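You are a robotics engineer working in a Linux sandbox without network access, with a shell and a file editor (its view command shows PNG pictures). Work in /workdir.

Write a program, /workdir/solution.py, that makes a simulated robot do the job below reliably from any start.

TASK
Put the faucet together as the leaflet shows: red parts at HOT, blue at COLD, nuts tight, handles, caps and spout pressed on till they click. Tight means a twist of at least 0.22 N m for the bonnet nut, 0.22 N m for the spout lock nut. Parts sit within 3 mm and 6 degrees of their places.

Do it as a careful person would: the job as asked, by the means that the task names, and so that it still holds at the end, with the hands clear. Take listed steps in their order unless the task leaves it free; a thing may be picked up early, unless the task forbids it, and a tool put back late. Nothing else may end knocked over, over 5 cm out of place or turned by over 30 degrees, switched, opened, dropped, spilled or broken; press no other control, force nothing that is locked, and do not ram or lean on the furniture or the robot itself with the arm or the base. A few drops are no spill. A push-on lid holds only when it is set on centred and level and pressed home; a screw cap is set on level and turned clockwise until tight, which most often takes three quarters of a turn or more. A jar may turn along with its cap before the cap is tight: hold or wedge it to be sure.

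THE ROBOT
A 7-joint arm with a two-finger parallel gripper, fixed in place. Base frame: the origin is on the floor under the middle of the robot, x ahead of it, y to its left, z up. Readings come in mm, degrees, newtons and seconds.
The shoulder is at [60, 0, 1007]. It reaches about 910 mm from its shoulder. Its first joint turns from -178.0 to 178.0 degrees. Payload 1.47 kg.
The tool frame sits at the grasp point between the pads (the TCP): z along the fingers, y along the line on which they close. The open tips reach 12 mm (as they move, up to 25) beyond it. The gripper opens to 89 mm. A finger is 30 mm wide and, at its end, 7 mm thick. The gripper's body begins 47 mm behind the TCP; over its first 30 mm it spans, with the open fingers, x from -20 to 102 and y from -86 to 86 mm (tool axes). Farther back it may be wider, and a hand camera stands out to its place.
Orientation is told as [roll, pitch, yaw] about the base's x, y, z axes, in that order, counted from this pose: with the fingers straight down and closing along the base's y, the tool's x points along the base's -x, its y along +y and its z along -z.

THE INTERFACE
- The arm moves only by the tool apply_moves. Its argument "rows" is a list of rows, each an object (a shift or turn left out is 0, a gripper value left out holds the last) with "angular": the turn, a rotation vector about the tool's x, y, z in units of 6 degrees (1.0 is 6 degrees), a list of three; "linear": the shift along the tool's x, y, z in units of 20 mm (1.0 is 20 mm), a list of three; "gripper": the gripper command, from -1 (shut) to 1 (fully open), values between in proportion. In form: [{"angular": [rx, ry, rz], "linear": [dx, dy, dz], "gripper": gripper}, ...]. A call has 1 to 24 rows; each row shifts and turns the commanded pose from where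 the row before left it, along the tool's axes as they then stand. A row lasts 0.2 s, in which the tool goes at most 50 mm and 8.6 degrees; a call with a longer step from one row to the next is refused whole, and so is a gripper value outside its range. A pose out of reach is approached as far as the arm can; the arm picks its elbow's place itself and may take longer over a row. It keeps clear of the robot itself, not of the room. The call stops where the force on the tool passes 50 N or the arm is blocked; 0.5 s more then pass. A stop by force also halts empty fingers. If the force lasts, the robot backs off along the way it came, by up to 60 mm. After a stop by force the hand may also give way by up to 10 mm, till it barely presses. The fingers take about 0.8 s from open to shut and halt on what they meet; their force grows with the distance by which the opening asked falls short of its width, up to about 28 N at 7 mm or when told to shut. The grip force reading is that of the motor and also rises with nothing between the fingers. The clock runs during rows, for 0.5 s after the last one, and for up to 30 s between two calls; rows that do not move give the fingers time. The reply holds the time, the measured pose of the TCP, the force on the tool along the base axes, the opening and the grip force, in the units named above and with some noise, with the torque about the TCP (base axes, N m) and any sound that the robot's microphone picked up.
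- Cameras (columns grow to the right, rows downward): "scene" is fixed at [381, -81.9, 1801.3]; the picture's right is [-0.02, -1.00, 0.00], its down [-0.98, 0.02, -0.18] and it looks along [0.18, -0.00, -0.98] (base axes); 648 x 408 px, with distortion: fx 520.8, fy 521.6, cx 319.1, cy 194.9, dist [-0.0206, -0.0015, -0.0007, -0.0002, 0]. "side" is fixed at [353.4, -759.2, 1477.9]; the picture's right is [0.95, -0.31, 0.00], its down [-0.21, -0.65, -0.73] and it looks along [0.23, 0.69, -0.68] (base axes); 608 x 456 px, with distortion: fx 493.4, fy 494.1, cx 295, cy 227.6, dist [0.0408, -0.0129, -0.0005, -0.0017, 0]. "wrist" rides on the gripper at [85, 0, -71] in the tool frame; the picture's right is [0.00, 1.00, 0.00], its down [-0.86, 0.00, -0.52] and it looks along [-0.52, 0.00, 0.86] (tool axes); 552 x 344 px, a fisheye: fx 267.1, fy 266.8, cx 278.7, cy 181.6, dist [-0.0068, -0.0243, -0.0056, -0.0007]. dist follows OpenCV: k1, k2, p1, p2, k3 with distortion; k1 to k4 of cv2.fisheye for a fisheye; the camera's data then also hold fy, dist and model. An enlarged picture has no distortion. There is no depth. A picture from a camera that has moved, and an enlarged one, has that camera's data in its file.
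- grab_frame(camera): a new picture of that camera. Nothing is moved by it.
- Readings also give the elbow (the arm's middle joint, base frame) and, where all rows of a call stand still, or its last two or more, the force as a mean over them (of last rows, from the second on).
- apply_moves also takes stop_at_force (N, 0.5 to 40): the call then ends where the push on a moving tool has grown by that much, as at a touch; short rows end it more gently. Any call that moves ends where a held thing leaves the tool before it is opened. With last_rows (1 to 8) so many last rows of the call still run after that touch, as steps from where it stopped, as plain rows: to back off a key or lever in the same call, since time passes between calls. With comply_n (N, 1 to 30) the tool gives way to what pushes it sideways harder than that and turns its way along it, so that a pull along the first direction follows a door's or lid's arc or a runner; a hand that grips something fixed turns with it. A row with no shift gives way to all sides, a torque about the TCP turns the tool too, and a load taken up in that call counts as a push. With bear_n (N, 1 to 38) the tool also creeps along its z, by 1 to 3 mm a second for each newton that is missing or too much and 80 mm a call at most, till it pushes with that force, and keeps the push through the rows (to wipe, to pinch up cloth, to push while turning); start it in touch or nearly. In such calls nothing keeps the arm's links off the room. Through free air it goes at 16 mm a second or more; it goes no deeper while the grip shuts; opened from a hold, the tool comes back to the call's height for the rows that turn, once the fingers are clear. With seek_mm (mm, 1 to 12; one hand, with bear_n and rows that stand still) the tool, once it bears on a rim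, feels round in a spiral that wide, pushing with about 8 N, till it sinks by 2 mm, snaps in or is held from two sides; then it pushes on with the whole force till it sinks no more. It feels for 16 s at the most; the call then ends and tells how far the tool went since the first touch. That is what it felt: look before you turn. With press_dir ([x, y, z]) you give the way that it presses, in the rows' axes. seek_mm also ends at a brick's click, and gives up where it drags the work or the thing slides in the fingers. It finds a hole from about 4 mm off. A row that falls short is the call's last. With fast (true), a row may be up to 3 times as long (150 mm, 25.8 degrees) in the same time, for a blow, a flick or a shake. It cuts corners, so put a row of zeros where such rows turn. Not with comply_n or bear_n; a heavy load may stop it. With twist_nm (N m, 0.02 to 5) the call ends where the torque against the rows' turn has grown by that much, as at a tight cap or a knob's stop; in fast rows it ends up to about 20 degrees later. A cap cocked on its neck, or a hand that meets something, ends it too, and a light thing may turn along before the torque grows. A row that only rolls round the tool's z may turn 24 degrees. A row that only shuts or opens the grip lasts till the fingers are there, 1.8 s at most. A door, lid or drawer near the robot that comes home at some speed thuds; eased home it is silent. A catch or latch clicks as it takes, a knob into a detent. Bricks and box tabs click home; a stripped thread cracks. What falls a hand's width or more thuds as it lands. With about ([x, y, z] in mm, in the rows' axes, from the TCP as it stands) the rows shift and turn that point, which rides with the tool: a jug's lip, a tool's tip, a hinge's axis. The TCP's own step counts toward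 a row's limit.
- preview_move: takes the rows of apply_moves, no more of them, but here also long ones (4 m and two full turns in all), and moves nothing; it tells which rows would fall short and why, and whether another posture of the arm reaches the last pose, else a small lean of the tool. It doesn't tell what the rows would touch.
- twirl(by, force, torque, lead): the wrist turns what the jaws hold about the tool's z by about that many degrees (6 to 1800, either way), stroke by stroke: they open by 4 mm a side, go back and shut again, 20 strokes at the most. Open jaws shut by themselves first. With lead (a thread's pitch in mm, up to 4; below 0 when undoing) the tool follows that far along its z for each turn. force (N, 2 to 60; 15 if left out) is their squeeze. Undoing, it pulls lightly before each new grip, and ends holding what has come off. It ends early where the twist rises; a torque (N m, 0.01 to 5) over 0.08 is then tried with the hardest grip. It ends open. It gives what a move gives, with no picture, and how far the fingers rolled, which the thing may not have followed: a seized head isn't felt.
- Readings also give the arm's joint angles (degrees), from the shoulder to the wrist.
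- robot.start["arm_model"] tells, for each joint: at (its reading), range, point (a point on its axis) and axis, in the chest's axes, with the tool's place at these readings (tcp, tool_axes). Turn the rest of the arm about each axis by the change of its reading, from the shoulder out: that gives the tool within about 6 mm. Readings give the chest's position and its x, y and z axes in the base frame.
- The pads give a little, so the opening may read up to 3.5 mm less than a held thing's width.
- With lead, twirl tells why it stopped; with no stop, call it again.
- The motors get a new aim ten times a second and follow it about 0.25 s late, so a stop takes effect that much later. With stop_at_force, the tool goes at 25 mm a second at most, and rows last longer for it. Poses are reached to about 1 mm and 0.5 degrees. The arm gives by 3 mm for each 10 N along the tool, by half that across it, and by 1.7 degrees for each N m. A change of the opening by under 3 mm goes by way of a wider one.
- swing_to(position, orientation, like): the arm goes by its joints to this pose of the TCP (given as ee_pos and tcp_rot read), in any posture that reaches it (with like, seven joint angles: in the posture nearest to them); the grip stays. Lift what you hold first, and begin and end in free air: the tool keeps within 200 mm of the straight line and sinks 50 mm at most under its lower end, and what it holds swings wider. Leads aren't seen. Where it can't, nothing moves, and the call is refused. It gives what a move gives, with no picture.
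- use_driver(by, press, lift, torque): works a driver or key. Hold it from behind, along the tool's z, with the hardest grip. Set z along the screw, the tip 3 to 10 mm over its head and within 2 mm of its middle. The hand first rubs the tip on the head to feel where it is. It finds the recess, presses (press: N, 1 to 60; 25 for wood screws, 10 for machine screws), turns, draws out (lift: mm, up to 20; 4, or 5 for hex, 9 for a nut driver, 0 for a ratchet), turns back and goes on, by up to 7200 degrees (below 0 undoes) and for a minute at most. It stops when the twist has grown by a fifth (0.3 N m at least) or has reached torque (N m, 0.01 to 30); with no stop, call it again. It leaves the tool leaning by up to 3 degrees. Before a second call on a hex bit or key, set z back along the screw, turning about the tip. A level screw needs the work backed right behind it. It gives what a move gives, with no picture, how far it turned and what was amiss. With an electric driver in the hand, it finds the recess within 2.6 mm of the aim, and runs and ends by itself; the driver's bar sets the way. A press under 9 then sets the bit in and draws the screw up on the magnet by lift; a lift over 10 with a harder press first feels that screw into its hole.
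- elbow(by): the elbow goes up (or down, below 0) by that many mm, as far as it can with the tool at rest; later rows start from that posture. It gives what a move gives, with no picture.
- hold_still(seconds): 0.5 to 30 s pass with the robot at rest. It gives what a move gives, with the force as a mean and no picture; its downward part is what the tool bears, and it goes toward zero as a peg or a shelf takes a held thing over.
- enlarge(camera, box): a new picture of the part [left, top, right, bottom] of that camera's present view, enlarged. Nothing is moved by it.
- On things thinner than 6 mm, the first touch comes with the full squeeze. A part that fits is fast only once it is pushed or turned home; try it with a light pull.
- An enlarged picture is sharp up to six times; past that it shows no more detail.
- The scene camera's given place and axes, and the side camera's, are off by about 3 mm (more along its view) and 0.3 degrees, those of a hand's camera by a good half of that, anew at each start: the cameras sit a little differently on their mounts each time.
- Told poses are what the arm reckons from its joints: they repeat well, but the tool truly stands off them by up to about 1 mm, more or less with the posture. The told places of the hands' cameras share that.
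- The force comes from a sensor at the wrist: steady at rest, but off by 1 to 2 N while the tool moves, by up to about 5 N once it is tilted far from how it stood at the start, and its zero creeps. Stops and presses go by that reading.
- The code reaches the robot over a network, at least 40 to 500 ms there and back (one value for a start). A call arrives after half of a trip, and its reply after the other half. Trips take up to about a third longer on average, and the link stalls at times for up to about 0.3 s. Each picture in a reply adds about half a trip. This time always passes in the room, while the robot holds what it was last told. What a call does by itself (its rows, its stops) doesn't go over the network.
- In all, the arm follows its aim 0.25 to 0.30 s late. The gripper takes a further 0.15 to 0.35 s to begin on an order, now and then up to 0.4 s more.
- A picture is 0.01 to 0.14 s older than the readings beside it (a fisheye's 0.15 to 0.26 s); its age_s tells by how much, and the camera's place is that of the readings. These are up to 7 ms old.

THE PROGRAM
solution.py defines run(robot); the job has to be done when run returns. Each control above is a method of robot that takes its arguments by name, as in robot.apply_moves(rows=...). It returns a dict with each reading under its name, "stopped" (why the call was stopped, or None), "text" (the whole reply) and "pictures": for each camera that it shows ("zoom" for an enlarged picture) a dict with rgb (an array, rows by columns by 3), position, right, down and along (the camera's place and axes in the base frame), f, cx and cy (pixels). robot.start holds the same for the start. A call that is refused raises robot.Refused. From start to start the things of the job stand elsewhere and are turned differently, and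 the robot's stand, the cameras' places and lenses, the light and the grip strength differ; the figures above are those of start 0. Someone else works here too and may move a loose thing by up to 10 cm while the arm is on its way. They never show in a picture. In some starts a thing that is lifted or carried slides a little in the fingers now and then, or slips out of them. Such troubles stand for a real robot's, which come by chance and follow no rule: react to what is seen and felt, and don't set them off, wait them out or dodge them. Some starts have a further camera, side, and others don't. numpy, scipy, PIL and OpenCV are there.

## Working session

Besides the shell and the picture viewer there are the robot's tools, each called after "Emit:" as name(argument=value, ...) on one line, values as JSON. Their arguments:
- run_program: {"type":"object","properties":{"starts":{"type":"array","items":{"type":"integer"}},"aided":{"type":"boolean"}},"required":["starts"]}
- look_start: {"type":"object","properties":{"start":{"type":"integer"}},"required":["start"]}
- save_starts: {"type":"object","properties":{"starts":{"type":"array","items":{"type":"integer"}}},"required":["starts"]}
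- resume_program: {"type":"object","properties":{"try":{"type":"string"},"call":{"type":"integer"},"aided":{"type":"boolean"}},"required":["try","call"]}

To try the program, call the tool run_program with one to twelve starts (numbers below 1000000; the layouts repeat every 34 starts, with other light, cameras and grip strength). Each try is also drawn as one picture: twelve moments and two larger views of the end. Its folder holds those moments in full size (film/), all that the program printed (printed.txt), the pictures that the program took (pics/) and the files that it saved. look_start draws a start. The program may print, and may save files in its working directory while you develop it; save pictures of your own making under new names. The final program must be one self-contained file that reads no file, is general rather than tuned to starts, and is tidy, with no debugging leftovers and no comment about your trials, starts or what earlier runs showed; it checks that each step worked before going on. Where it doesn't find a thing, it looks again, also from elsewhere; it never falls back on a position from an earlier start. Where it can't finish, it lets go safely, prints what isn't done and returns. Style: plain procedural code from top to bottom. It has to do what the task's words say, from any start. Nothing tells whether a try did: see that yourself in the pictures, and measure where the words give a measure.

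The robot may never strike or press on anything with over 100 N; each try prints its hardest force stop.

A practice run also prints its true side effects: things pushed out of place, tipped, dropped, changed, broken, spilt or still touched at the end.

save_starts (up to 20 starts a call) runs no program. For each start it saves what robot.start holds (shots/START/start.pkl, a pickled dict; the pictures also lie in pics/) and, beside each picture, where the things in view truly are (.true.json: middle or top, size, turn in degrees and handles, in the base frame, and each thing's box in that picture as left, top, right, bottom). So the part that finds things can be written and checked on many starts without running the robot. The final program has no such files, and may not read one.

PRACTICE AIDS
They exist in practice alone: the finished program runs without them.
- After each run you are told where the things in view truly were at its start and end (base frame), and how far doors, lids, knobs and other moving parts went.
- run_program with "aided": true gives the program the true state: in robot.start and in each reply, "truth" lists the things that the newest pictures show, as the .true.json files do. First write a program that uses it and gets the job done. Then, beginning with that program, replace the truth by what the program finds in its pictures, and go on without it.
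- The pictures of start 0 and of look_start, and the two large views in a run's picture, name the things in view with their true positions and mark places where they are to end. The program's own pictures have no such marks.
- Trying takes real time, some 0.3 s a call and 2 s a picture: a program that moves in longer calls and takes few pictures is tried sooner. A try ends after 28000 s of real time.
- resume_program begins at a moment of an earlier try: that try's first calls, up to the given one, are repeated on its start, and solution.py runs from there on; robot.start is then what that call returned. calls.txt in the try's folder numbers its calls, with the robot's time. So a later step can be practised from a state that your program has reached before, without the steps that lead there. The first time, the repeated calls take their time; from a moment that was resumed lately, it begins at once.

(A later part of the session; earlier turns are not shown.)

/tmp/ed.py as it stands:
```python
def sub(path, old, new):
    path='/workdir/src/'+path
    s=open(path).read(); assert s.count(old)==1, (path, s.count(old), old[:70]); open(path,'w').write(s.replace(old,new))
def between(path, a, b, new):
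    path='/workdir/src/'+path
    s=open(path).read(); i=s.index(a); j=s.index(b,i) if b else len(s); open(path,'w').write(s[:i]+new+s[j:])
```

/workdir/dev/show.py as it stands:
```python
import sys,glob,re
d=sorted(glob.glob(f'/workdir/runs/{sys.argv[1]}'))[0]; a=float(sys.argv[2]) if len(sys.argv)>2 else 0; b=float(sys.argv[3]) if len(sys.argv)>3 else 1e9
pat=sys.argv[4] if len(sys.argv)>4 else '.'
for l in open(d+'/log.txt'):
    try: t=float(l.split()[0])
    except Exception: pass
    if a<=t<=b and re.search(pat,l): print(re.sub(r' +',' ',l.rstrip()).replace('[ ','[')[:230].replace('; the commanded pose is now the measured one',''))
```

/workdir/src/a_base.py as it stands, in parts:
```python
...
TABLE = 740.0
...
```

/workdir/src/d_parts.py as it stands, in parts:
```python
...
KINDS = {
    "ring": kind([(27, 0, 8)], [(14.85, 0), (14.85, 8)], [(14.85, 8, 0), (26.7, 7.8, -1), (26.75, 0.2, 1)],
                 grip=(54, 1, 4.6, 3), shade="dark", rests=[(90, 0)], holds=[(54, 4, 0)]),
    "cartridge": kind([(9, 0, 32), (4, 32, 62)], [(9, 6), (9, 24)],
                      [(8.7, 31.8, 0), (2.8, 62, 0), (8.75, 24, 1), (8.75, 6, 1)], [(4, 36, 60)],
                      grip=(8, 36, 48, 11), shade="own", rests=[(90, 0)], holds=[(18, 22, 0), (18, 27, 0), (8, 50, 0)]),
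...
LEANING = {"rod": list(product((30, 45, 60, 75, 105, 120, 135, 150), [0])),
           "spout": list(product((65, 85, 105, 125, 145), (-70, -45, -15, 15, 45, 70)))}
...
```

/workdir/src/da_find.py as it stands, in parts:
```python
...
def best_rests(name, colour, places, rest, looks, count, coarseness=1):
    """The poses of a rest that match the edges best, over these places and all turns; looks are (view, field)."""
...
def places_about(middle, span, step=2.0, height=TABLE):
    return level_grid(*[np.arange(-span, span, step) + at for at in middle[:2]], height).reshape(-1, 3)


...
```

```bash
cd /workdir; T=$(grep -a "STEP spout" runs/070_start151/log.txt | head -1 | awk '{print $1}'); python3 dev/show.py 070_start151 $T 99999 | cut -c1-250 | head -60; cat runs/070_start151/printed.txt
```

```text
 1020 fit 79 seen_on_mate rod at [39.2 -0.6 752.4] d [0.2 -0.6 0.4] rot [-0.3 -0. 0. ] share 0.95 n 60
 1020 == STEP spout on the middle post real 707 calls 318
 1020 pick spout [56.2 -249.5 748. ] pose [35.4 -250.1 868.9 0. 30. ] side 0 slack 14
 1023 fit 80 look_closely spout at [55.9 -249.1 748. ] d [0.7 0.4 0. ] rot [0. 0. 0.4] share 0.87 n 78
 1030 picked open 20.8 grip 19.7 held [-43.1 -0.6 116. ] j [-9.0, 54.8, 19.8, 62.9, 7.3, 42.3, -49.7]
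 1038 ease left 0.2 push [0.5 -0.1 1.7]
 1040 !! install Trouble the spout could not be lifted | pose [35.1 -249.7 889.7 0.4 29.9] open 20.8
 1048 fit 81 seen_on_mate spout at [-0.7 -0.4 836.6] d [-0.7 -0.4 0.6] rot [0. 0. -0.7] share 0.48 n 142
 1056 fit 82 seen_on_mate spout at [0.1 0.3 836.2] d [0.1 0.3 0.2] rot [0. 0. 0.4] share 0.39 n 140
 1060 fit 83 seen_on_mate spout at [-0.1 0.1 841.2] d [-0.1 0.1 -0.8] rot [0. 0. -0.2] share 0.52 n 128
 1095 finds [('spout', [14, -91, 812], 92, 0.94), ('spout', [38, 122, 812], 92, 0.93), ('spout', [-216, 92, 754], 92, 0.93), ('spout', [23, -235, 754], 92, 0.92), ('spout', [-5, 111, 812], 92, 0.9), ('spout', [80, -86, 754], 92, 0
 1114 identify 84 spout mid [14. -91. 812.] tilt 92 facing 0 under 798.0 score 0.94 -> None 91s
 1163 identify 85 spout mid [37.9 122. 812. ] tilt 92 facing 0 under 798.0 score 0.93 -> None 127s
 1212 identify 86 spout mid [-215.7 92. 754. ] tilt 92 facing 0 under 740.0 score 0.93 -> None 133s
 1254 identify 87 spout mid [23.4 -235.1 754. ] tilt 92 facing 0 under 740.0 score 0.92 -> None 98s
 1298 identify 88 spout mid [-5.1 111.5 812. ] tilt 92 facing 0 under 798.0 score 0.90 -> None 92s
 1353 identify 89 spout mid [80.2 -86.4 754. ] tilt 92 facing 0 under 740.0 score 0.87 -> None 92s
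 1401 identify 90 spout mid [56.8 161.5 754. ] tilt 92 facing 0 under 740.0 score 0.80 -> None 82s
 1445 swing from [93.8, -26.1, -51.8, 115.7, -20.6, 81.5, 18.2]
 1448 swung True [17.5, -5.0, -2.4, 105.6, -0.1, 79.5, -8.4]
 1456 identify 91 spout mid [11.2 169. 754. ] tilt 92 facing 0 under 740.0 score 0.70 -> None 82s
 1456 survey [] missing [('spout', None)]
 1456 == STEP spout on the middle post real 1560 calls 383
 1456 !! install Trouble the spout was not found | pose [7.8 203. 930.1 94.7 -11.8] open 88.9
 1493 fit 92 seen_on_mate spout at [-0.1 0.3 840.3] d [-0.1 0.3 0.3] rot [0. 0. 0.6] share 0.45 n 141
 1501 fit 93 seen_on_mate spout at [0. 0.3 836.4] d [0. 0.3 0.4] rot [0. 0. 0.2] share 0.33 n 140
 1504 fit 94 seen_on_mate spout at [0.1 -0.2 840.7] d [0.1 -0.2 -1.3] rot [0. 0. -0.3] share 0.53 n 128
 1540 finds [('spout', [14, -91, 812], 92, 0.94), ('spout', [38, 122, 812], 92, 0.93), ('spout', [-216, 92, 754], 92, 0.93), ('spout', [24, -236, 754], 92, 0.92), ('spout', [80, -85, 754], 92, 0.88), ('spout', [80, 81, 754], 92, 0
 1558 identify 95 spout mid [14.3 -91.5 812. ] tilt 92 facing 0 under 798.0 score 0.94 -> None 75s
 1607 identify 96 spout mid [38.5 121.9 812. ] tilt 92 facing 0 under 798.0 score 0.93 -> None 79s
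 1656 identify 97 spout mid [-215.7 91.7 754. ] tilt 92 facing 0 under 740.0 score 0.93 -> None 87s
 1698 identify 98 spout mid [23.7 -235.9 754. ] tilt 92 facing 0 under 740.0 score 0.92 -> spout mid [12.3 -247.9 801.6] tilt 0 facing -3 under 740.0 score 0.50 84s
 1698 survey [('spout', [57, -250, 740], 0.5)] missing []
 1698 == STEP spout on the middle post real 1932 calls 417
 1698 pick spout [57. -249.9 740. ] pose [40.5 -249.7 858.1 -2.6 24. ] side 0 slack 14
 1733 fit 99 look_closely spout at [55.1 -249.2 740. ] d [0.1 -0.3 -0. ] rot [0. 0. -0.5] share 0.80 n 82
 1740 picked open 20.8 grip 19.9 held [-33. -0.6 114. ] j [7.0, 58.1, -6.9, 53.7, 26.3, 51.6, -50.6]
 1749 ease left -0.3 push [-0.9 0.5 -2.5]
 1754 ~ ['stopped in row 11: the force on the tool passed its limit at 50 N (the readings are from after the stop)'] F [7.2 -5.1 -2. ] open 21.3 pose [-32. -227.4 892.1 -4.4 26.9]
 1754 !! install Trouble the arm was stopped on its way | pose [-32. -227.4 892.1 -4.4 26.9] open 21.3
 1757 == STEP spout on the middle post real 1957 calls 433
 1760 ~ ['stopped in row 6: the force on the tool passed its limit at 50 N (the readings are from after the stop)'] F [3.6 -3.9 0. ] open 21.3 pose [-38.7 -224.9 886.5 -5.3 28.5]
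 1760 !! install Trouble the arm was stopped on its way | pose [-38.7 -224.9 886.5 -5.3 28.5] open 21.3
 1763 == STEP spout on the middle post real 1961 calls 436
 1765 ~ ['stopped in row 5: the force on the tool passed its limit at 50 N (the readings are from after the stop)'] F [4.3 -4.7 0. ] open 21.3 pose [-49.9 -220.7 881.1 -5.6 29.2]
 1765 !! install Trouble the arm was stopped on its way | pose [-49.9 -220.7 881.1 -5.6 29.2] open 21.3
 1768 == STEP spout on the middle post real 1964 calls 439
 1770 ~ ['stopped in row 5: the held thing left the tool'] F [0.8 -0.8 0.9] open 0.0 pose [-76.4 -189.9 864.6 -4.7 28.6]
 1770 !! install Trouble the arm was stopped on its way | pose [-76.4 -189.9 864.6 -4.7 28.6] open 0.0
 1779 END real 1969 calls 445 fitted 16
bonnet nut at HOT: the bonnet nut is not in the fingers
spout on the middle post: the spout could not be lifted
spout on the middle post: the spout was not found
spout on the middle post: the arm was stopped on its way
spout on the middle post: the arm was stopped on its way
spout on the middle post: the arm was stopped on its way
spout on the middle post: the arm was stopped on its way
Not done: spout on the middle post
```

```bash
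cd /workdir; cat src/da_find.py
```

```text
# ---------------------------------------------------------------- finding the parts

def shade_masks(view):
    red, green, blue = np.moveaxis(view.rgb, -1, 0)
    total = red + green + blue + 30
    light = view.rgb.mean(axis=2) / np.percentile(view.rgb.mean(axis=2), 80)
    pale = (np.ptp(view.rgb, axis=2) < 0.1 * total) & (light > 0.25)
    masks = {"dark": light < 0.4, "lit": light > 0.35, "pale": pale, "not pale": ~pale,
             "gold": green - blue > 0.165 * total, "metal": pale | (green - blue > 0.12 * total),
             "red": (red - 1.5 * green > 0.18 * total) & (green - blue < 0.13 * total), "blue": blue - red > 0.1 * total}
    return {shade: mask.astype(np.float32) for shade, mask in masks.items()}


def nudged(part, shift, turn, pivot):
    """The part turned by a rotation vector about a pivot, and shifted."""
    rotation = Rotation.from_rotvec(turn, degrees=True).as_matrix()
    return moved(part, pivot + shift - rotation @ pivot, rotation)


def refine(part, pairs, spread=None, reaches=(2.5, 1.2), axes=np.eye(3), pivot=None):
    """The part, moved so that its outlines fit their views, and how well they fit.

    `spread` tells how far it may be off along and about the axes; without it, the part rests on a level.
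    """
    spread = np.array(spread or (6, 6, 0, 0, 0, 15 if KINDS[part.kind].period or part.fallen else 0))
    freedom = np.eye(6)[spread > 0]
    own = [(view, placed(outline, -part.foot @ part.axes, part.axes.T)) for view, outline in pairs]

    def fitted(values):
        shift, turn = (values @ freedom).reshape(2, 3) @ axes.T
        return nudged(part, shift, turn, part.foot if pivot is None else pivot)

    def model(values):
        there = fitted(values)
        return [(view, placed(outline, there.foot, there.axes)) for view, outline in own]

    values, share = fit(model, np.zeros(len(freedom)), reaches, freedom @ spread)
    return fitted(values), share


def fit_score(part, view, field):
    return match(view, field, outline_of(part, view.eye), np.zeros((1, 3)))[0]


def spot(view, feet, names):
    """The parts of these kinds that seem to stand at some of these places; each has a score."""
    masks, field = shade_masks(view), edge_field(view, feet.mean(axis=0), 1.2)
    found = []
    for name in names:
        for colour in ("red", "blue") if LOOKS[name][0][0] == "own" else (None,):
            places = feet
            for shade, radius, height in LOOKS[name]:
                if len(places):
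                    probes = places[:, None] + circle([0, 0, height], radius, count=8)[:, :3]
                    share = sample(masks[shade.replace("own", str(colour))], project(view, probes)).mean(axis=(1, 2))
                    places = places[share > (0.45 if name == "cartridge" else 0.7)]
            if not len(places):
                continue
            places, middle = places[:30000], places.mean(axis=0)
            scores = match(view, field, outline_of(make_part(name, middle)), places - middle)
            for _ in range(5):
                if scores.max() < 0.3:
                    break
                foot = places[scores.argmax()]
                scores[np.linalg.norm(places - foot, axis=1) < 15] = 0
                options = [make_part(name, foot, turn, colour) for turn in (range(0, 90, 5) if name == "handle" else [0])]
                part = max(options, key=lambda option: fit_score(option, view, field))
                part, share = refine(part, [(view, outline_of(part, view.eye))])
                part.score = (share + fit_score(part, view, field)) / 2
                found.append(part)
    return found


def gleam_of(view, place):
    """How much whiter than its surroundings each pixel is, from 0 to 1."""
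    width = int(16 * view.focus[0] / ((place - view.eye) @ view.axes[2]))
    streaks = cv2.morphologyEx(np.log(view.rgb[..., 2] + 20), cv2.MORPH_TOPHAT, np.ones((width, width), np.uint8))
    return np.clip(streaks / 0.4, 0, 1)


def gleaming(part, view, shifts):
    """A score for each shift of a lying rod, whose sides mirror the ground: how well it lies on a bright streak."""
    if part.kind != "rod":
        return np.zeros(len(shifts))
    across = unit(np.cross(part.axes[:, 2], part.foot - view.eye))
    spots = [(height, 0) for height in range(4, 110, 8)] + list(product((113, 119), (-3.5, 0, 3.5))) + [(7, -5), (7, 5)]
    points = part.foot + np.array(spots) @ [part.axes[:, 2], across]
    return sample(view.gleam, project(view, shifts[:, None] + points))[..., 0] @ np.r_[[0.02] * 20, -0.04, -0.04] - 0.14


def best_rests(name, colour, places, rest, looks, count, coarseness=1):
    """The poses of a rest that match the edges best, over these places and all turns; looks are (view, field)."""
    spec, middle, options = KINDS[name], places.mean(axis=0), []
    turns = np.arange(0, 360, min(200 * coarseness / spec.size, 9))
    for turn in turns if rest[0] % 180 else turns[turns < (spec.period or 1)]:
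        part = resting(name, colour, middle, *rest, turn)
        scores = np.mean([match(view, field, full_outline(part, view.eye)[::2], places - middle)
                          + 2 * gleaming(part, view, places - middle) for view, field in looks], axis=0)
        options.append((scores.max(), turn, places[scores.argmax()]))
    found = []
    while options and len(found) < count:
        score, turn, place = max(options, key=lambda option: option[0])
        options = [option for option in options if abs(wrap(option[1] - turn)) > min(800 / spec.size, 25)]
        found.append(resting(name, colour, place, *rest, turn))
        found[-1].score = score
    return found


def novelty(view, places):
    """How unlike both the bare ground and the first looks at the table each of these places is, from 0 to 1."""
    points = places + 9 * UP

    def colours(look):
        pixels = project(look, points)
        return np.log(sample(cv2.GaussianBlur(look.rgb, (0, 0), 1.5), pixels[:, None])[:, 0] + 20), in_picture(look, pixels)

    now, shown = colours(view)
    misses = [now - np.where(places[:, 2:] == DECK, now.max(axis=0) - 0.15, np.median(now[shown], axis=0))]
    for first in sorted(S.backdrop, key=lambda first: np.linalg.norm(first.eye - view.eye))[:2]:
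        then, both = colours(first)
        if (both & shown).any():
            misses.append(np.where(both[:, None], now - then - np.median((now - then)[both & shown], axis=0), misses[0]))
    unlike = np.hypot(4.3 * np.std(misses, axis=2), 0.8 * np.mean(misses, axis=2)).min(axis=0)
    weights = np.clip((unlike - 0.35) / 0.6, 0, 1) * shown * (places[:, 0] > -250) * (np.abs(places[:, 1]) < 330)
    if weights.any():
        weights[weights > 0] *= in_sight(view.eye, points[weights > 0], solids(), 4)
    return weights


def spot_fallen(view, places, name, colour):
    """Guesses at where a part has fallen: the patches, among these places, that show something new."""
    weights, reach, found = novelty(view, places), KINDS[name].size + 8, []
    places, weights = places[weights > 0], weights[weights > 0]
    while weights.sum() > 10 and len(found) < 3:
        seeds = places[weights > weights.max() / 2][::5]
        place = max(seeds, key=lambda seed: weights[np.linalg.norm(places - seed, axis=1) < 0.7 * reach].sum())
        for _ in range(3):
            near = (np.linalg.norm(places - place, axis=1) < reach) & (places[:, 2] == place[2])
            place = np.r_[np.average(places[near, :2], axis=0, weights=weights[near] + 1e-6), place[2]]
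        found.append(resting(name, colour, place, *KINDS[name].rests[1], 0))
        found[-1].score = weights[near].sum() / (weights[near].sum() + 20)
        weights = weights * ~near
    return found


def shade_of(view, name, colour):
    return shade_masks(view)[KINDS[name].shade.replace("own", str(colour))]


def judged(part, looks, screens, doubt=0.0, reaches=(4, 2.5)):
    """A guess at how a part lies, fitted to the looks at it, with a score for how well it explains them."""
    views, no_shift = [view for view, _ in looks], np.zeros((1, 3))

    def showing(part):
        outlines = [(view, full_outline(part, view.eye)) for view in views]
        return [(view, outline[in_sight(view.eye, outline[:, :3], screens) | (np.arange(len(outline)) % 8 == 0)])
                for view, outline in outlines]

    lies_flat = part.kind == "rod" and abs(part.axes[2, 2]) < 0.06
    spread = np.array((1, 1, 0.05, 0.05, 0.05, 2) if lies_flat else (1, 1, 1, 2, 2, 2))
    for scale, stage in ((4, reaches), (3, (2.5, 1.2))):
        part, share = refine(part, showing(part), tuple(scale * spread), stage, pivot=middle_of(part))
    points, (x, y, _) = balls_of(part)[:, :3], middle_of(part)
    lies_on = np.mean([match(*look, outline, no_shift) for look, (_, outline) in zip(looks, showing(part))])
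    shaded = np.mean([sample(shade_of(view, part.kind, part.colour), project(view, points)).mean() for view in views])
    height, sunk = underside(part) - part.ground, -distances(points, screens).min()
    hidden = 1 - np.mean([in_sight(view.eye, points, screens, 0) for view in views])
    beside_deck, in_leaflet = part.ground == DECK and (abs(x - 6) > 50 or abs(y) > 144), x > 78 and abs(y) < 245
    part.score = (share + lies_on) / 2 * (shaded > 0.08) + np.mean([gleaming(part, view, no_shift) for view in views])
    part.score -= doubt + beside_deck + in_leaflet + max(0, -(height + 2) / 12, (height - 2) / 80)
    part.score -= max(sunk - 3, 0) / 100 + max(hidden - 0.3, 0) / 3
    return part


def leaning_guesses(find, looks, screens):
    """The likeliest ways in which a fallen rod or spout leans against something."""
    middle = middle_of(find)
    blurred = [(view, edge_field(view, middle, 2.5)) for view, _ in looks]
    places = places_about(middle, KINDS[find.kind].size, 4, find.ground)
    guesses = [best_rests(find.kind, None, places, rest, blurred, 1, 3)[0] for rest in LEANING[find.kind]]
    for guess in sorted(guesses, key=lambda guess: -guess.score)[:3]:
        guess = judged(guess, looks, screens, reaches=(9, 6, 4))
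        rolled = [nudged(guess, 0, roll * guess.axes[:, 2], guess.foot) for roll in range(-42, 43, 6)]
        yield max(rolled, key=lambda part: sum(fit_score(part, *look) for look in blurred))


def identify(find, wanted):
    """Looks at a find from three sides; gives the one of the wanted parts that it is, as it lies, or None."""
    middle, size, looks = middle_of(find), KINDS[find.kind].size, []
    screens, options = solids([find], over=find.ground + 5), []
    for turn in (-100, 0, 100):
        look_at(middle, 185 + size, turn, 30, screens)
        view = zoom(around(middle, 1.25 * size + 18))
        view.gleam = gleam_of(view, middle)
        looks.append((view, edge_field(view, middle, 1.2)))
    places = places_about(middle, 10 + size / 2.5, 1.2 + size / 80, find.ground)
    for name, colour in [item for item in wanted if item[0] == find.kind or item[0] in LOOKS]:
        for rest, raised in [(rest, 0) for rest in KINDS[name].rests] + PROPPED * (name in LOOKS):
            for guess in best_rests(name, colour, places + raised * UP, rest, looks, 2 if name in LOOKS else 4):
                guess.ground = find.ground
                options.append(judged(guess, looks, screens, 0.06 * ((rest, raised) in PROPPED)))
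    if find.kind in LEANING and find.fallen and max(option.score for option in options) < 0.56:
        options += [judged(guess, looks, screens, 0.06) for guess in leaning_guesses(find, looks, screens)]
    part = max(options, key=lambda option: option.score)
    part.fallen = part.axes[2, 2] < 0.985
    part.foot[2] += max(part.ground - underside(part), 0)
    if not part.fallen and underside(part) < part.ground + 2:
        part.foot[2], part.axes = part.ground, about("z", bearing(part.axes[:, 0]))
    return part if part.score > 0.47 else None


def places_about(middle, span, step=2.0, height=TABLE):
    return level_grid(*[np.arange(-span, span, step) + at for at in middle[:2]], height).reshape(-1, 3)


def free_places(middle, span):
    """Places about a middle at which no known thing stands: on the table, on the deck and in the rack."""
    on_deck = level_grid(np.arange(-42, 55, 2.0), np.arange(-142, 143, 2.0), DECK).reshape(-1, 3)
    feet = np.vstack([places_about(middle, span), on_deck])
    feet = feet[(feet[:, 0] > -275) & (np.abs(feet[:, 1]) < 350)]
    feet = np.vstack([feet[distances(feet + 6 * UP, solids()) > 5], S.rack_holes])
    return feet[np.abs(feet - middle)[:, :2].max(axis=1) < span]


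def stand_outlines(part, eye):
    """The edges of the lift rod and of its rack, or of the spout and of its peg."""
    if part.kind == "spout":
        bend = tube(spout_curve(np.linspace(20, 160, 24)), 10, (eye - part.foot) @ part.axes)
        lines = bend, circle([0, 0, 0], 23.9, -125, 125, 40)
    else:
        corners = np.array([(18.5, -22, 18), (-128, -22, 18), (-128, 22, 18), (18.5, 22, 18)])
        rack = [line(a, b) for a, b in zip(corners, corners[1:])] + [circle([x, 0, 18], 9.3, count=20) for x in (-50, -105)]
        lines = circle([0, 0, 122], 6.7, count=30), np.vstack(rack)
    return [placed(outline, part.foot, part.axes) for outline in lines]


def find_stands(sights):
    """Finds the lift rod in its rack and the spout on its peg."""
    found = []
    for name, height in (("rod", 744), ("spout", 748)):
        options = []
        for middle, view in sights:
            feet, part = places_about(middle, 140, 2.0, height), make_part(name, [*middle[:2], height])
            field, outlines = edge_field(view, middle, 1.5), stand_outlines(part, view.eye)
            scores = np.min([match(view, field, outline, feet - part.foot) for outline in outlines], axis=0)
            options.append((scores.max(), feet[scores.argmax()], view))
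        score, foot, view = max(options, key=lambda option: option[0])
        if score < 0.54:
            return False
        part = make_part(name, foot)
        found.append(refine(part, [(view, np.vstack(stand_outlines(part, view.eye)))])[0])
    rod, spout = found
    x, y, _ = rod.foot
    S.stands = [block(x - 130, x + 19, y - 22.5, y + 22.5, 763), block(x - 17, x + 18, y - 17, y + 17, 791),
                column(spout.foot, 24, 748), column(spout.foot, 9, 771)]
    S.rack_holes, S.loose = rod.foot + [[-50, 0, 0], [-105, 0, 0]], found
    S.homes = {part.kind: part.foot for part in found}
    return True


def missing():
    """The kind and colour of each part that is neither fitted nor found."""
    wanted = Counter((step.kind, step.colour) for step in STEPS[len(S.fitted):])
    return sorted(wanted - Counter((part.kind, part.colour) for part in S.loose))


def at_home(part):
    """Whether a part is the lift rod in its rack or the spout on its peg."""
    return np.linalg.norm(part.foot - S.homes.get(part.kind, 0)) < 6


def still_there(part, sights):
    """Whether a part that was found before is seen as it was."""
    for middle, view in sights:
        if np.linalg.norm(part.foot - middle) < 230 and in_picture(view, project(view, part.foot)):
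            seen, share = refine(part, [(view, outline_of(part, view.eye))])
            if share > 0.65 and np.linalg.norm(seen.foot - part.foot) < 3.5:
                return True
    return False


def take_in(finds, trusted, passed_over):
    """Adds the best finds to the loose parts: as they are if they are trusted, else as a close look shows them."""
    def apart(find, other):
        least = max(KINDS[find.kind].radius + KINDS[other.kind].radius - (9 if trusted else 20), 8)
        return np.linalg.norm((middle_of(find) - middle_of(other))[:2]) > least

    for find in sorted(finds, key=lambda find: -find.score):
        others = passed_over + [part for part in S.loose if part.kind in LOOKS]
        if find.score > (0.4 if find.fallen else 0.55) and (find.kind, find.colour) in missing() \
                and len(passed_over) < 8 and all(apart(find, other) for other in others):
            part = find if trusted else identify(find, missing())
            (S.loose if part else passed_over).append(part or find)


def survey():
    """Looks the table over from above till all the parts are found, also from other sides and as fallen over."""
    rounds = (((60, 250), (-150, 215), (-150, 0), (-150, -215), (50, -250)),
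              ((170, -280), (-60, -270), (-220, -110), (-40, 0), (-220, 110), (-60, 270), (170, 280)))
    before, sights = S.loose, []
    for middles in rounds:
        for x, y in middles:
            middle = np.array([x, y, TABLE + 20])
            look_at(middle, 350)
            sights.append((middle, zoom(around(middle, 150))))
        S.backdrop = S.backdrop or [view for _, view in sights]
        if not (S.stands or find_stands(sights)):
            continue
        if before and middles is rounds[0]:
            S.loose = [part for part in before if part.sure and (at_home(part) or still_there(part, sights))]
        names, passed_over = sorted({name for name, _ in missing() if name in LOOKS}), []
        finds = [find for middle, view in sights for find in spot(view, free_places(middle, 190), names)]
        take_in(finds, not before, passed_over)
        if before or middles is rounds[1]:
            finds = [find for item in missing() for middle, view in sights
                     for find in spot_fallen(view, free_places(middle, 190), *item)]
            take_in(finds + before + [make_part(name, foot) for name, foot in S.homes.items()], False, passed_over)
        if not missing():
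            return
        sights = []
    if not S.stands:
        raise Trouble("the lift rod or the spout was not found")
```

```bash
cd /workdir; T=$(grep -a "STEP rod" runs/070_start147/log.txt | head -1 | awk '{print $1}'); python3 dev/show.py 070_start147 $T 99999 | cut -c1-330 | head -34; grep -n "103[0-9]\.\|104[0-2]\." runs/070_start151/calls.txt | tail -8; ls runs/070_start151 | grep -v fit
```

```text
 926 fit 82 seen_on_mate cap at [0.3 -101.6 867.1] d [0.3 -0. 0.1] rot [0. 0. 0.] share 1.00 n 40
 926 == STEP rod in its hole real 696 calls 283
 926 pick rod [60.4 249.5 744. ] pose [60.8 248. 872.5 15. 0. ] side 0 slack 14
 930 fit 83 look_closely rod at [60.7 250.1 744. ] d [0.3 -0.4 0. ] rot [0. 0. 0.] share 0.88 n 58
 936 picked open 14.4 grip 22.7 held [0.4 -1.6 128.8] j [43.5, 30.5, 16.4, 92.5, -9.6, 58.5, 2.5]
 946 ~ ['stopped in row 3: the held thing left the tool'] F [0.5 -1.1 2.5] open 0.0 pose [-59.7 44.8 897.8 -1.7 0.5]
 946 !! install Trouble the arm was stopped on its way | pose [-59.7 44.8 897.8 -1.7 0.5] open 0.0
 955 fit 84 seen_on_mate rod at [39.8 1.7 769.6] d [0.8 0.7 -0.4] rot [0.2 -0. 0. ] share 0.20 n 64
 960 fit 85 seen_on_mate rod at [38.4 -0.1 770.3] d [0.4 -0.1 0.3] rot [-0.2 -0.1 0. ] share 0.17 n 64
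 963 fit 86 seen_on_mate rod at [33.5 4. 758.6] d [-0.5 -0. -1.4] rot [-0.1 0.3 0. ] share 0.39 n 62
 976 finds [] missing [('rod', None)] real 736
 976 finds [('rod', [-33, 69, 804], 88, 0.72), ('rod', [60, 250, 805], 0, 0.6), ('rod', [-37, -110, 804], 88, 0.47), ('rod', [-31, -95, 804], 88, 0.14), ('rod', [-162, -180, 746], 88, 0.06)] missing [('rod', None)] real 736
 990 identify 87 rod mid [-32.6 69.1 803.6] tilt 88 facing 0 under 798.0 score 0.72 -> None 27s
 1019 identify 88 rod mid [60.4 249.5 805. ] tilt 0 facing 0 under 744.0 score 0.60 -> None 22s
 1042 identify 89 rod mid [-36.7 -110.5 803.6] tilt 88 facing 0 under 798.0 score 0.47 -> None 28s
 1074 finds [] missing [('rod', None)] real 833
 1074 finds [('rod', [-32, 99, 804], 88, 0.88), ('rod', [49, -93, 804], 88, 0.88), ('rod', [52, 36, 804], 88, 0.87), ('rod', [51, 105, 804], 88, 0.67), ('rod', [32, 168, 746], 88, 0.63), ('rod', [60, 250, 805], 0, 0.6), ('rod', [7
 1090 identify 90 rod mid [-32.1 99. 803.6] tilt 88 facing 0 under 798.0 score 0.88 -> None 31s
 1120 identify 91 rod mid [49.4 -93.3 803.6] tilt 88 facing 0 under 798.0 score 0.88 -> None 37s
 1149 identify 92 rod mid [52. 36.5 803.6] tilt 88 facing 0 under 798.0 score 0.87 -> None 28s
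 1179 identify 93 rod mid [51.4 104.6 803.6] tilt 88 facing 0 under 798.0 score 0.67 -> None 41s
 1209 identify 94 rod mid [32.2 168.2 745.6] tilt 88 facing 0 under 740.0 score 0.63 -> None 43s
 1239 identify 95 rod mid [60.4 249.5 805. ] tilt 0 facing 0 under 744.0 score 0.60 -> None 21s
 1260 identify 96 rod mid [78.8 173.3 745.6] tilt 88 facing 0 under 740.0 score 0.59 -> None 37s
 1291 identify 97 rod mid [-35. -104.2 803.6] tilt 88 facing 0 under 798.0 score 0.52 -> None 35s
 1291 survey [('spout', [55, -250, 748], 0.6)] missing [('rod', None)]
 1291 == STEP rod in its hole real 1110 calls 351
 1291 !! install Trouble the rod was not found | pose [-29.7 -80. 966.5 74.8 -12. ] open 88.8
 1309 fit 98 seen_on_mate rod at [38.3 1.2 769.2] d [0.3 1.2 -0.8] rot [0.4 0.4 0. ] share 0.14 n 64
 1314 fit 99 seen_on_mate rod at [38.2 -0.3 770.2] d [0.2 -0.3 0.2] rot [-0.1 -0.2 0. ] share 0.11 n 64
 1317 fit 100 seen_on_mate rod at [34.4 5.5 758.9] d [0.4 1.5 -1.1] rot [0.5 0.1 0. ] share 0.40 n 62
 1330 finds [] missing [('rod', None)] real 1138
 1330 finds [('rod', [-33, 69, 804], 88, 0.73), ('rod', [60, 250, 805], 0, 0.6), ('rod', [-37, -109, 804], 88, 0.43), ('rod', [-89, 58, 746], 88, 0.35), ('rod', [54, -105, 804], 88, 0.31), ('rod', [-34, -102, 804], 88, 0.14), ('ro
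 1344 identify 101 rod mid [-32.5 69. 803.6] tilt 88 facing 0 under 798.0 score 0.73 -> None 28s
397:397 1031.4 s apply_moves
398:398 1032.7 s apply_moves
399:399 1034.1 s apply_moves
400:400 1035.4 s apply_moves
401:401 1036.7 s apply_moves
402:402 1038.2 s apply_moves
403:403 1039.8 s apply_moves
404:404 1041.5 s hold_still
calls.txt
film
film.png
log.txt
pics
printed.txt
solution.py
```

```bash
cd /workdir; cat dev/t_one.py; python3 dev/t_one.py 070_start147:87 070_start147:90 2>&1 | tail -5; cat src/d_parts.py | sed -n 1,110p
```

```text
exec(open('/workdir/dev/lib.py').read())
S.loose,S.fitted,S.stands=[],[],[]
ims=[]
for arg in sys.argv[1:]:
    run,n=arg.split(':'); f=load_fits(run)[int(n)]; vs=[unpack(v) for v in f['views']]; it=iter(vs)
    look_at=lambda *a,**k:None; zoom=lambda *a:next(it); around=lambda *a:None; solids=lambda *a,**k:f['screens']
    p=identify(f['part'],f['wanted'])
    print(p and (middle_of(p),p.score))
    for v in vs:
        if p is None: ims.append(draw(v,[],scale=500/v.rgb.shape[1])); continue
        ol=full_outline(p,v.eye); px=project(v,ol[:,:3]); c=np.r_[px.min(0)-15,px.max(0)+15]
        ims.append(draw(v,[ol],c,scale=500/max(c[2:]-c[:2])))
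sheet(ims,3)
None
None
# ---------------------------------------------------------------- the parts

BEND_CENTRE = np.array([-45, 0, 78.2])


def spout_curve(angles):
    """Points on the middle line of the spout's bend, from its foot; 0 is over the socket."""
    angles = np.radians(angles)
    return BEND_CENTRE + 45 * np.c_[np.cos(angles), 0 * angles, np.sin(angles)]


def kind(drums, lines, rims, walls=(), limbs=(), period=None, *, grip, shade, rests, holds):
    """A kind of part; heights count from its foot.

    drums: (radius, bottom, top) of the cylinders that it is made of, and limbs: its tubes, as
    rows of balls. lines: (radius, height) of its bores and bands. rims: (radius, height, arc)
    of the circles that show best when it stands, the arc being 1 for the side near the camera,
    -1 for the far side and 0 for all round. walls: the cylinders whose sides show then.
    period: the turn after which it looks the same, if it is not round.
    grip: the width that the fingers close on, the lowest and highest that their tips may end,
    and the middle of the grip over the tips. rests: the (tilt, roll) in which it can lie if it
    has fallen over. holds: the (width, height, distance from its axis) at which it is held then.
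    """
    core = np.vstack([[0, 0, 0], [0, 0, drums[-1][2]], *[limb[:, :3] for limb in limbs]])
    radius = 28.5 if period == 90 else max(drums)[0]
    return SimpleNamespace(
        drums=drums, lines=lines, rims=rims, walls=walls, limbs=limbs, period=period, shade=shade, holds=holds,
        rests=[(0, 0), *rests], width=grip[0], low=grip[1], high=grip[2], rise=grip[3], radius=radius,
        length=core[:, 2].max(), middle=(core.min(axis=0) + core.max(axis=0)) / 2,
        size=np.hypot(np.hypot(*np.ptp(core, axis=0)[::2]) / 2, radius))


ARMS = [np.c_[np.outer([14, 16.5, 19, 21.5, 24], about("z", turn)[:, 0]) + 17.5 * UP, [3.3, 3.5, 4.0, 4.9, 5.4]]
        for turn in (0, 90, 180, 270)]
BEND = [np.c_[np.vstack([np.outer([66, 72], UP), spout_curve(np.linspace(0, 172, 31))]), [10.5] * 33]]
KINDS = {
    "ring": kind([(27, 0, 8)], [(14.85, 0), (14.85, 8)], [(14.85, 8, 0), (26.7, 7.8, -1), (26.75, 0.2, 1)],
                 grip=(54, 1, 4.6, 3), shade="dark", rests=[(90, 0)], holds=[(54, 4, 0)]),
    "cartridge": kind([(9, 0, 32), (4, 32, 62)], [(9, 6), (9, 24)],
                      [(8.7, 31.8, 0), (2.8, 62, 0), (8.75, 24, 1), (8.75, 6, 1)], [(4, 36, 60)],
                      grip=(8, 36, 48, 11), shade="own", rests=[(90, 0)], holds=[(18, 22, 0), (18, 27, 0), (8, 50, 0)]),
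    "bonnet nut": kind([(17.6, 0, 22)], [(15.2, 0), (5, 22)], [(5, 21.8, 0), (17.6, 20.6, 0)],
                       grip=(35, 5, 13, 7), shade="gold", rests=[(90, 0), (180, 0)], holds=[(35, 11, 0), (35, 15, 0)]),
    "lock nut": kind([(17.6, 0, 12)], [(14.55, 0), (14.55, 12)], [(14.55, 12, 0), (17.6, 12, -1)],
                     grip=(35, 2, 7.5, 4), shade="pale", rests=[(90, 0)], holds=[(35, 7, 0)]),
    "bell": kind([(26, 0, 4), (22.25, 4, 35)], [(20, 0), (5.3, 35)], [(5.3, 35, 0), (22, 34.3, 0)],
                 grip=(44.5, 14, 24, 9), shade="pale", rests=[(97, 0), (180, 0)],
                 holds=[(44.5, 23, 0), (44.5, 28, 0), (52, 2, 0)]),
    "collar": kind([(26, 0, 4), (22.25, 4, 22)], [(20, 0), (9.3, 22)], [(9.3, 22, 0), (22, 21.4, 0)],
                   grip=(44.5, 8, 14, 6), shade="pale", rests=[(102, 0), (180, 0)], holds=[(44.5, 18, 0), (52, 2, 0)]),
    "handle": kind([(11, 0, 26)], [(4.5, 0), (5.15, 26)], [(5.15, 26, 0), (10.5, 26, 0)], [], ARMS, 90,
                   grip=(43.2, 5, 8.5, 11), shade="pale", rests=[(55, 45), (180, 45)],
                   holds=[(44, 17.5, 16.5), (44, 17.5, -16.5)]),
    "cap": kind([(4.5, 0, 6), (8.8, 6, 14)], [], [(8.65, 12.85, -1), (8.75, 6, 1)],
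                grip=(17.6, 6.8, 9.3, 3), shade="own", rests=[(46, 0), (90, 0), (180, 0)],
                holds=[(17.6, 10, 0), (17.6, 7.5, 0)]),
    "rod": kind([(3, 0, 110), (7.5, 110, 122)], [], [(7.1, 121.6, -1), (2.9, 1.2, 1), (7.35, 110.2, 1)],
                [(3, 3, 50), (3, 56, 100)], grip=(15, 103, 114, 8), shade="pale", rests=[(87.6, 0)], holds=[(15, 116, 0)]),
    "spout": kind([(14, 0, 61)], [(9, 0)], [(14, 0.2, 1), (14, 59.5, 1), (11, 64, 1)], [(14, 2, 58)], BEND, 360,
                  grip=(21, 0, 0, 0), shade="pale", rests=[(92, 90), (92, -90)], holds=[(21, 73, 0), (21, 77, 0)]),
}

# The rests, each with its height, of a part that has come down on another one.
PROPPED = [((24, 0), 0), ((0, 0), 11)]

# The (tilt, roll) in which the long parts may lean against something.
LEANING = {"rod": list(product((30, 45, 60, 75, 105, 120, 135, 150), [0])),
           "spout": list(product((65, 85, 105, 125, 145), (-70, -45, -15, 15, 45, 70)))}

# Further holds on the long parts, which only do to move them into the open.
SPARE_HOLDS = {"rod": [(6, 45, 0), (6, 80, 0)], "spout": [(28, 44, 0), (28, 24, 0)]}

# The rims and walls of what the parts are put on; heights count from the deck.
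MATES = {
    "valve": ([(10.4, 24, 0), (13.6, 23.8, -1)], []),
    "post": ([(6.55, 60, 0)], [(8.5, 36, 56)]),
    "stem": ([(2.8, 62, 0)], [(4, 46, 60)]),
    "hub": ([(5.15, 74, 0), (10.5, 74, 0)], []),
    "hole": ([(3.65, 0, 0)], []),
}

# (shade, radius, height) of circles on each kind of part; "own" is red or blue.
LOOKS = {
    "ring": [("dark", 24, 8), ("dark", 18, 8), ("lit", 3, 0)],
    "cartridge": [("own", 6.6, 32), ("metal", 1.2, 62)],
    "bonnet nut": [("gold", 11, 22), ("dark", 2.2, 22)],
    "lock nut": [("pale", 16.2, 12), ("not pale", 4, 0)],
    "bell": [("pale", 9, 35), ("pale", 16, 35), ("dark", 2.2, 35)],
    "collar": [("pale", 12.5, 22), ("not pale", 6, 22)],
    "handle": [("pale", 7.8, 26)],
    "cap": [("own", 6, 14), ("own", 1.5, 14)],
}


def make_part(name, foot, turn=0.0, colour=None):
    """An upright part. It is sure till it is missed at its place; ground is the level that it rests on."""
    return SimpleNamespace(kind=name, colour=colour, foot=np.array(foot, float), axes=about("z", turn),
                           ground=foot[2], sure=True, fallen=False, score=0.6)


def moved(part, origin, axes):
    """The part as it is told in a frame in which its present frame has this origin and these axes."""
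    return SimpleNamespace(**{**vars(part), "foot": origin + axes @ part.foot, "axes": axes @ part.axes})


def middle_of(part):
    return part.foot + part.axes @ KINDS[part.kind].middle


def limbs_of(part):
```

View /workdir/pics/m.png

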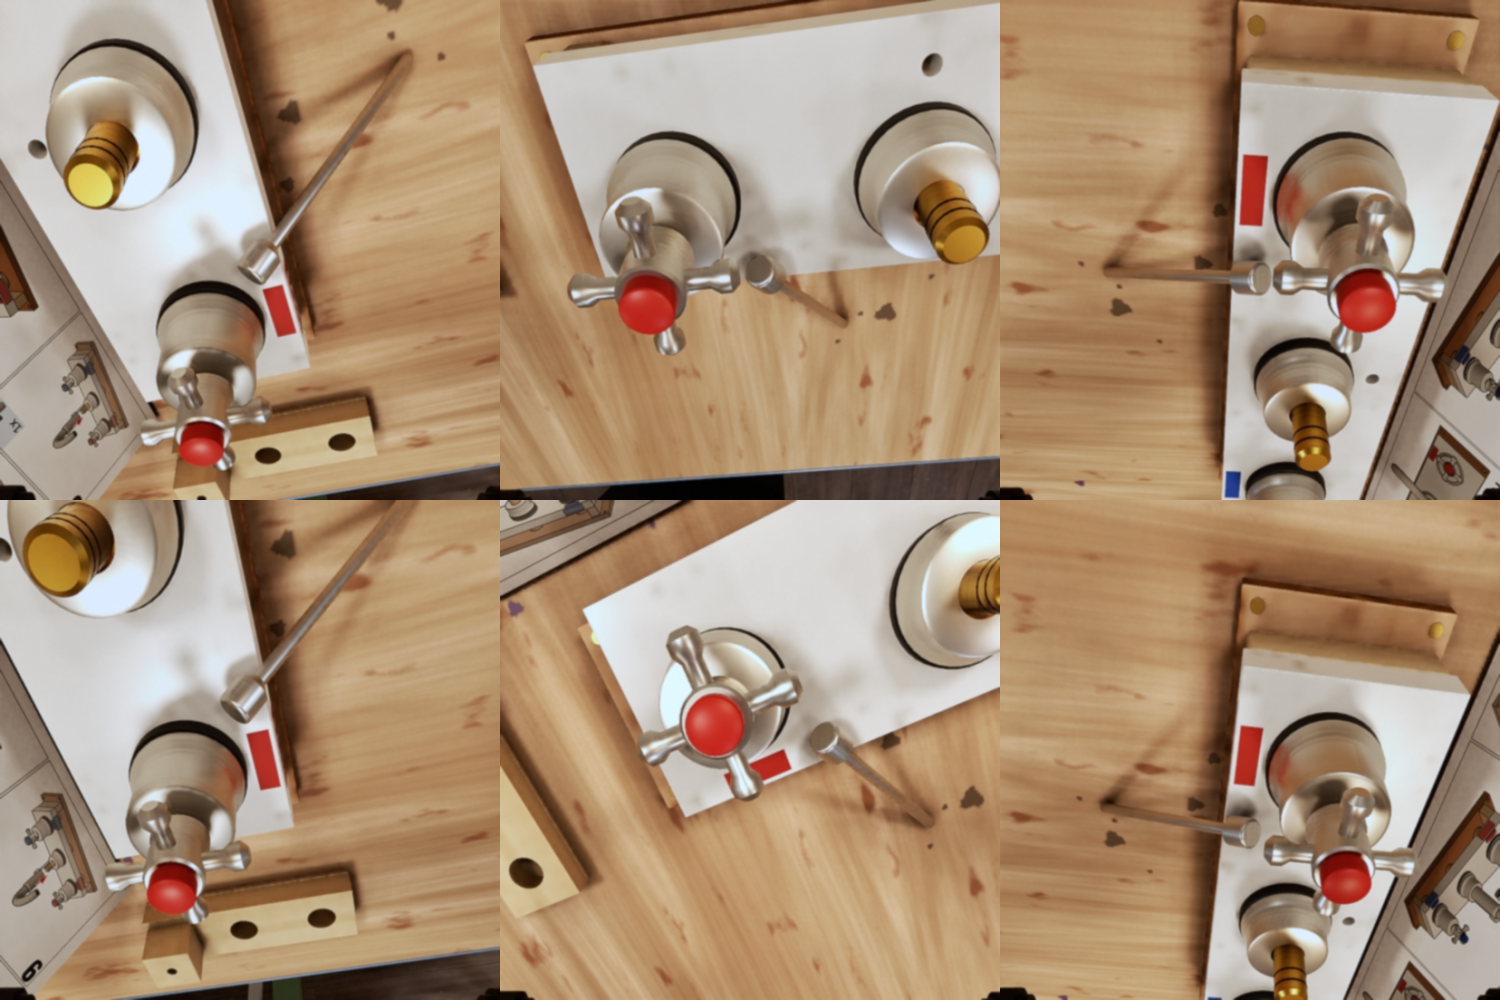

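```bash
cd /workdir; cat > /tmp/e2.py <<'E'
exec(open('/tmp/ed.py').read())
sub('da_find.py','''    places = places_about(middle, KINDS[find.kind].size, 4, find.ground)
    guesses = [best_rests(find.kind, None, places, rest, blurred, 1, 3)[0] for rest in LEANING[find.kind]]
''','''    grids = [places_about(middle, KINDS[find.kind].size, 4, ground) for ground in {find.ground, TABLE}]
    guesses = [best_rests(find.kind, None, grid, rest, blurred, 1, 3)[0] for rest in LEANING[find.kind] for grid in grids]
''')
E
python3 /tmp/e2.py; sed -n 110,200p src/d_parts.py | grep -n "def resting" -A12; time python3 dev/t_one.py 070_start147:87 070_start147:90 2>&1 | tail -5; cat dev/t_ident.py dev/t_rod.py
```

```text
27:def resting(name, colour, place, tilt, roll, turn):
28-    """A part that rests with its middle over a place on the ground, its top tilted the way of `turn`."""
29-    part = moved(make_part(name, np.zeros(3), roll, colour), 0, about("z", turn) @ about("y", tilt))
30-    part.foot, part.ground, part.fallen = place - [*middle_of(part)[:2], underside(part)], place[2], tilt > 0
31-    return part
32-
33-
34-def tube(points, radius, eye):
35-    """The two sides of a tube along these points as seen from `eye`, but for where it is seen end on."""
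36-    across = np.cross(unit(np.gradient(points, axis=0)), unit(points - eye))
37-    sides = [points + sign * unit(across) * np.reshape(radius, (-1, 1)) for sign in (1, -1)]
38-    shown = np.linalg.norm(across, axis=1) > np.minimum(radius / 25, 0.35)
39-    return np.vstack([np.c_[side, unit(np.gradient(side, axis=0))][shown] for side in sides])
None
None
exec(open('/workdir/dev/lib.py').read())
import time
S.loose,S.fitted,S.stands=[],[],[]
def desc(p): return p and f"{p.colour or ''} {p.kind} mid {middle_of(p)} tilt {np.degrees(np.arccos(np.clip(p.axes[2,2],-1,1))):.0f} facing {facing(p):.0f} under {underside(p):.1f} score {p.score:.2f}"
ims=[]
for arg in sys.argv[1:]:
    run,ns=arg.split(':'); F=load_fits(run)
    for n in ([int(x) for x in ns.split(',')] if ns else [n for n in F if F[n]['who']=='identify' and F[n]['seen']]):
        f=F[n]; vs=[unpack(v) for v in f['views']]; it=iter(vs)
        look_at=lambda *a,**k:None; zoom=lambda *a:next(it); around=lambda *a:None; solids=lambda *a,**k:f['screens']
        t=time.time(); p=identify(f['part'],f['wanted'])
        print(run,n,'was',desc(f['seen']),'| now',desc(p),'%.0fs'%(time.time()-t),flush=True)
        ims.append(draw(vs[1],[full_outline(p,vs[1].eye)] if p else [],scale=330/vs[1].rgb.shape[1],label=f'{run} {n}'))
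sheet(ims,4)
exec(open('/workdir/dev/lib.py').read().replace("open(f).read()","open(f).read().replace('part.score > 0.47 else','part.score > -9 else')"))
import time
S.loose,S.fitted,S.stands=[],[],[]
def desc(p): return p and f"mid {middle_of(p)} tilt {np.degrees(np.arccos(np.clip(p.axes[2,2],-1,1))):.0f} facing {facing(p):.0f} under {underside(p):.1f} score {p.score:.2f}"
ims=[]
for arg in sys.argv[1:]:
  run,ns=arg.split(':'); F=load_fits(run)
  for n in ([int(x) for x in ns.split(',')] if ns else [n for n in F if F[n]['who']=='identify' and F[n]['part'].kind=='rod' and 'views' in F[n]]):
    f=F[n]; vs=[unpack(v) for v in f['views']]; it=iter(vs)
    look_at=lambda *a,**k:None; zoom=lambda *a:next(it); around=lambda *a:None; solids=lambda *a,**k:f['screens']
    t=time.time(); p=identify(f['part'],f['wanted']); print(run,n,desc(p),'gl %.2f'%np.mean([gleaming(p,v,np.zeros((1,3))) for v in vs]),'| was',desc(f['seen']),flush=True)
    if p.score>0.4:
      for v in vs:
        ol=full_outline(p,v.eye); px=project(v,ol[:,:3]); c=np.r_[px.min(0)-15,px.max(0)+15]
        ims.append(draw(v,[ol],c,scale=260/max(c[2:]-c[:2]),label=str(n)))
sheet(ims,6)
real	0m40.655s
user	0m39.554s
sys	0m1.225s
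```

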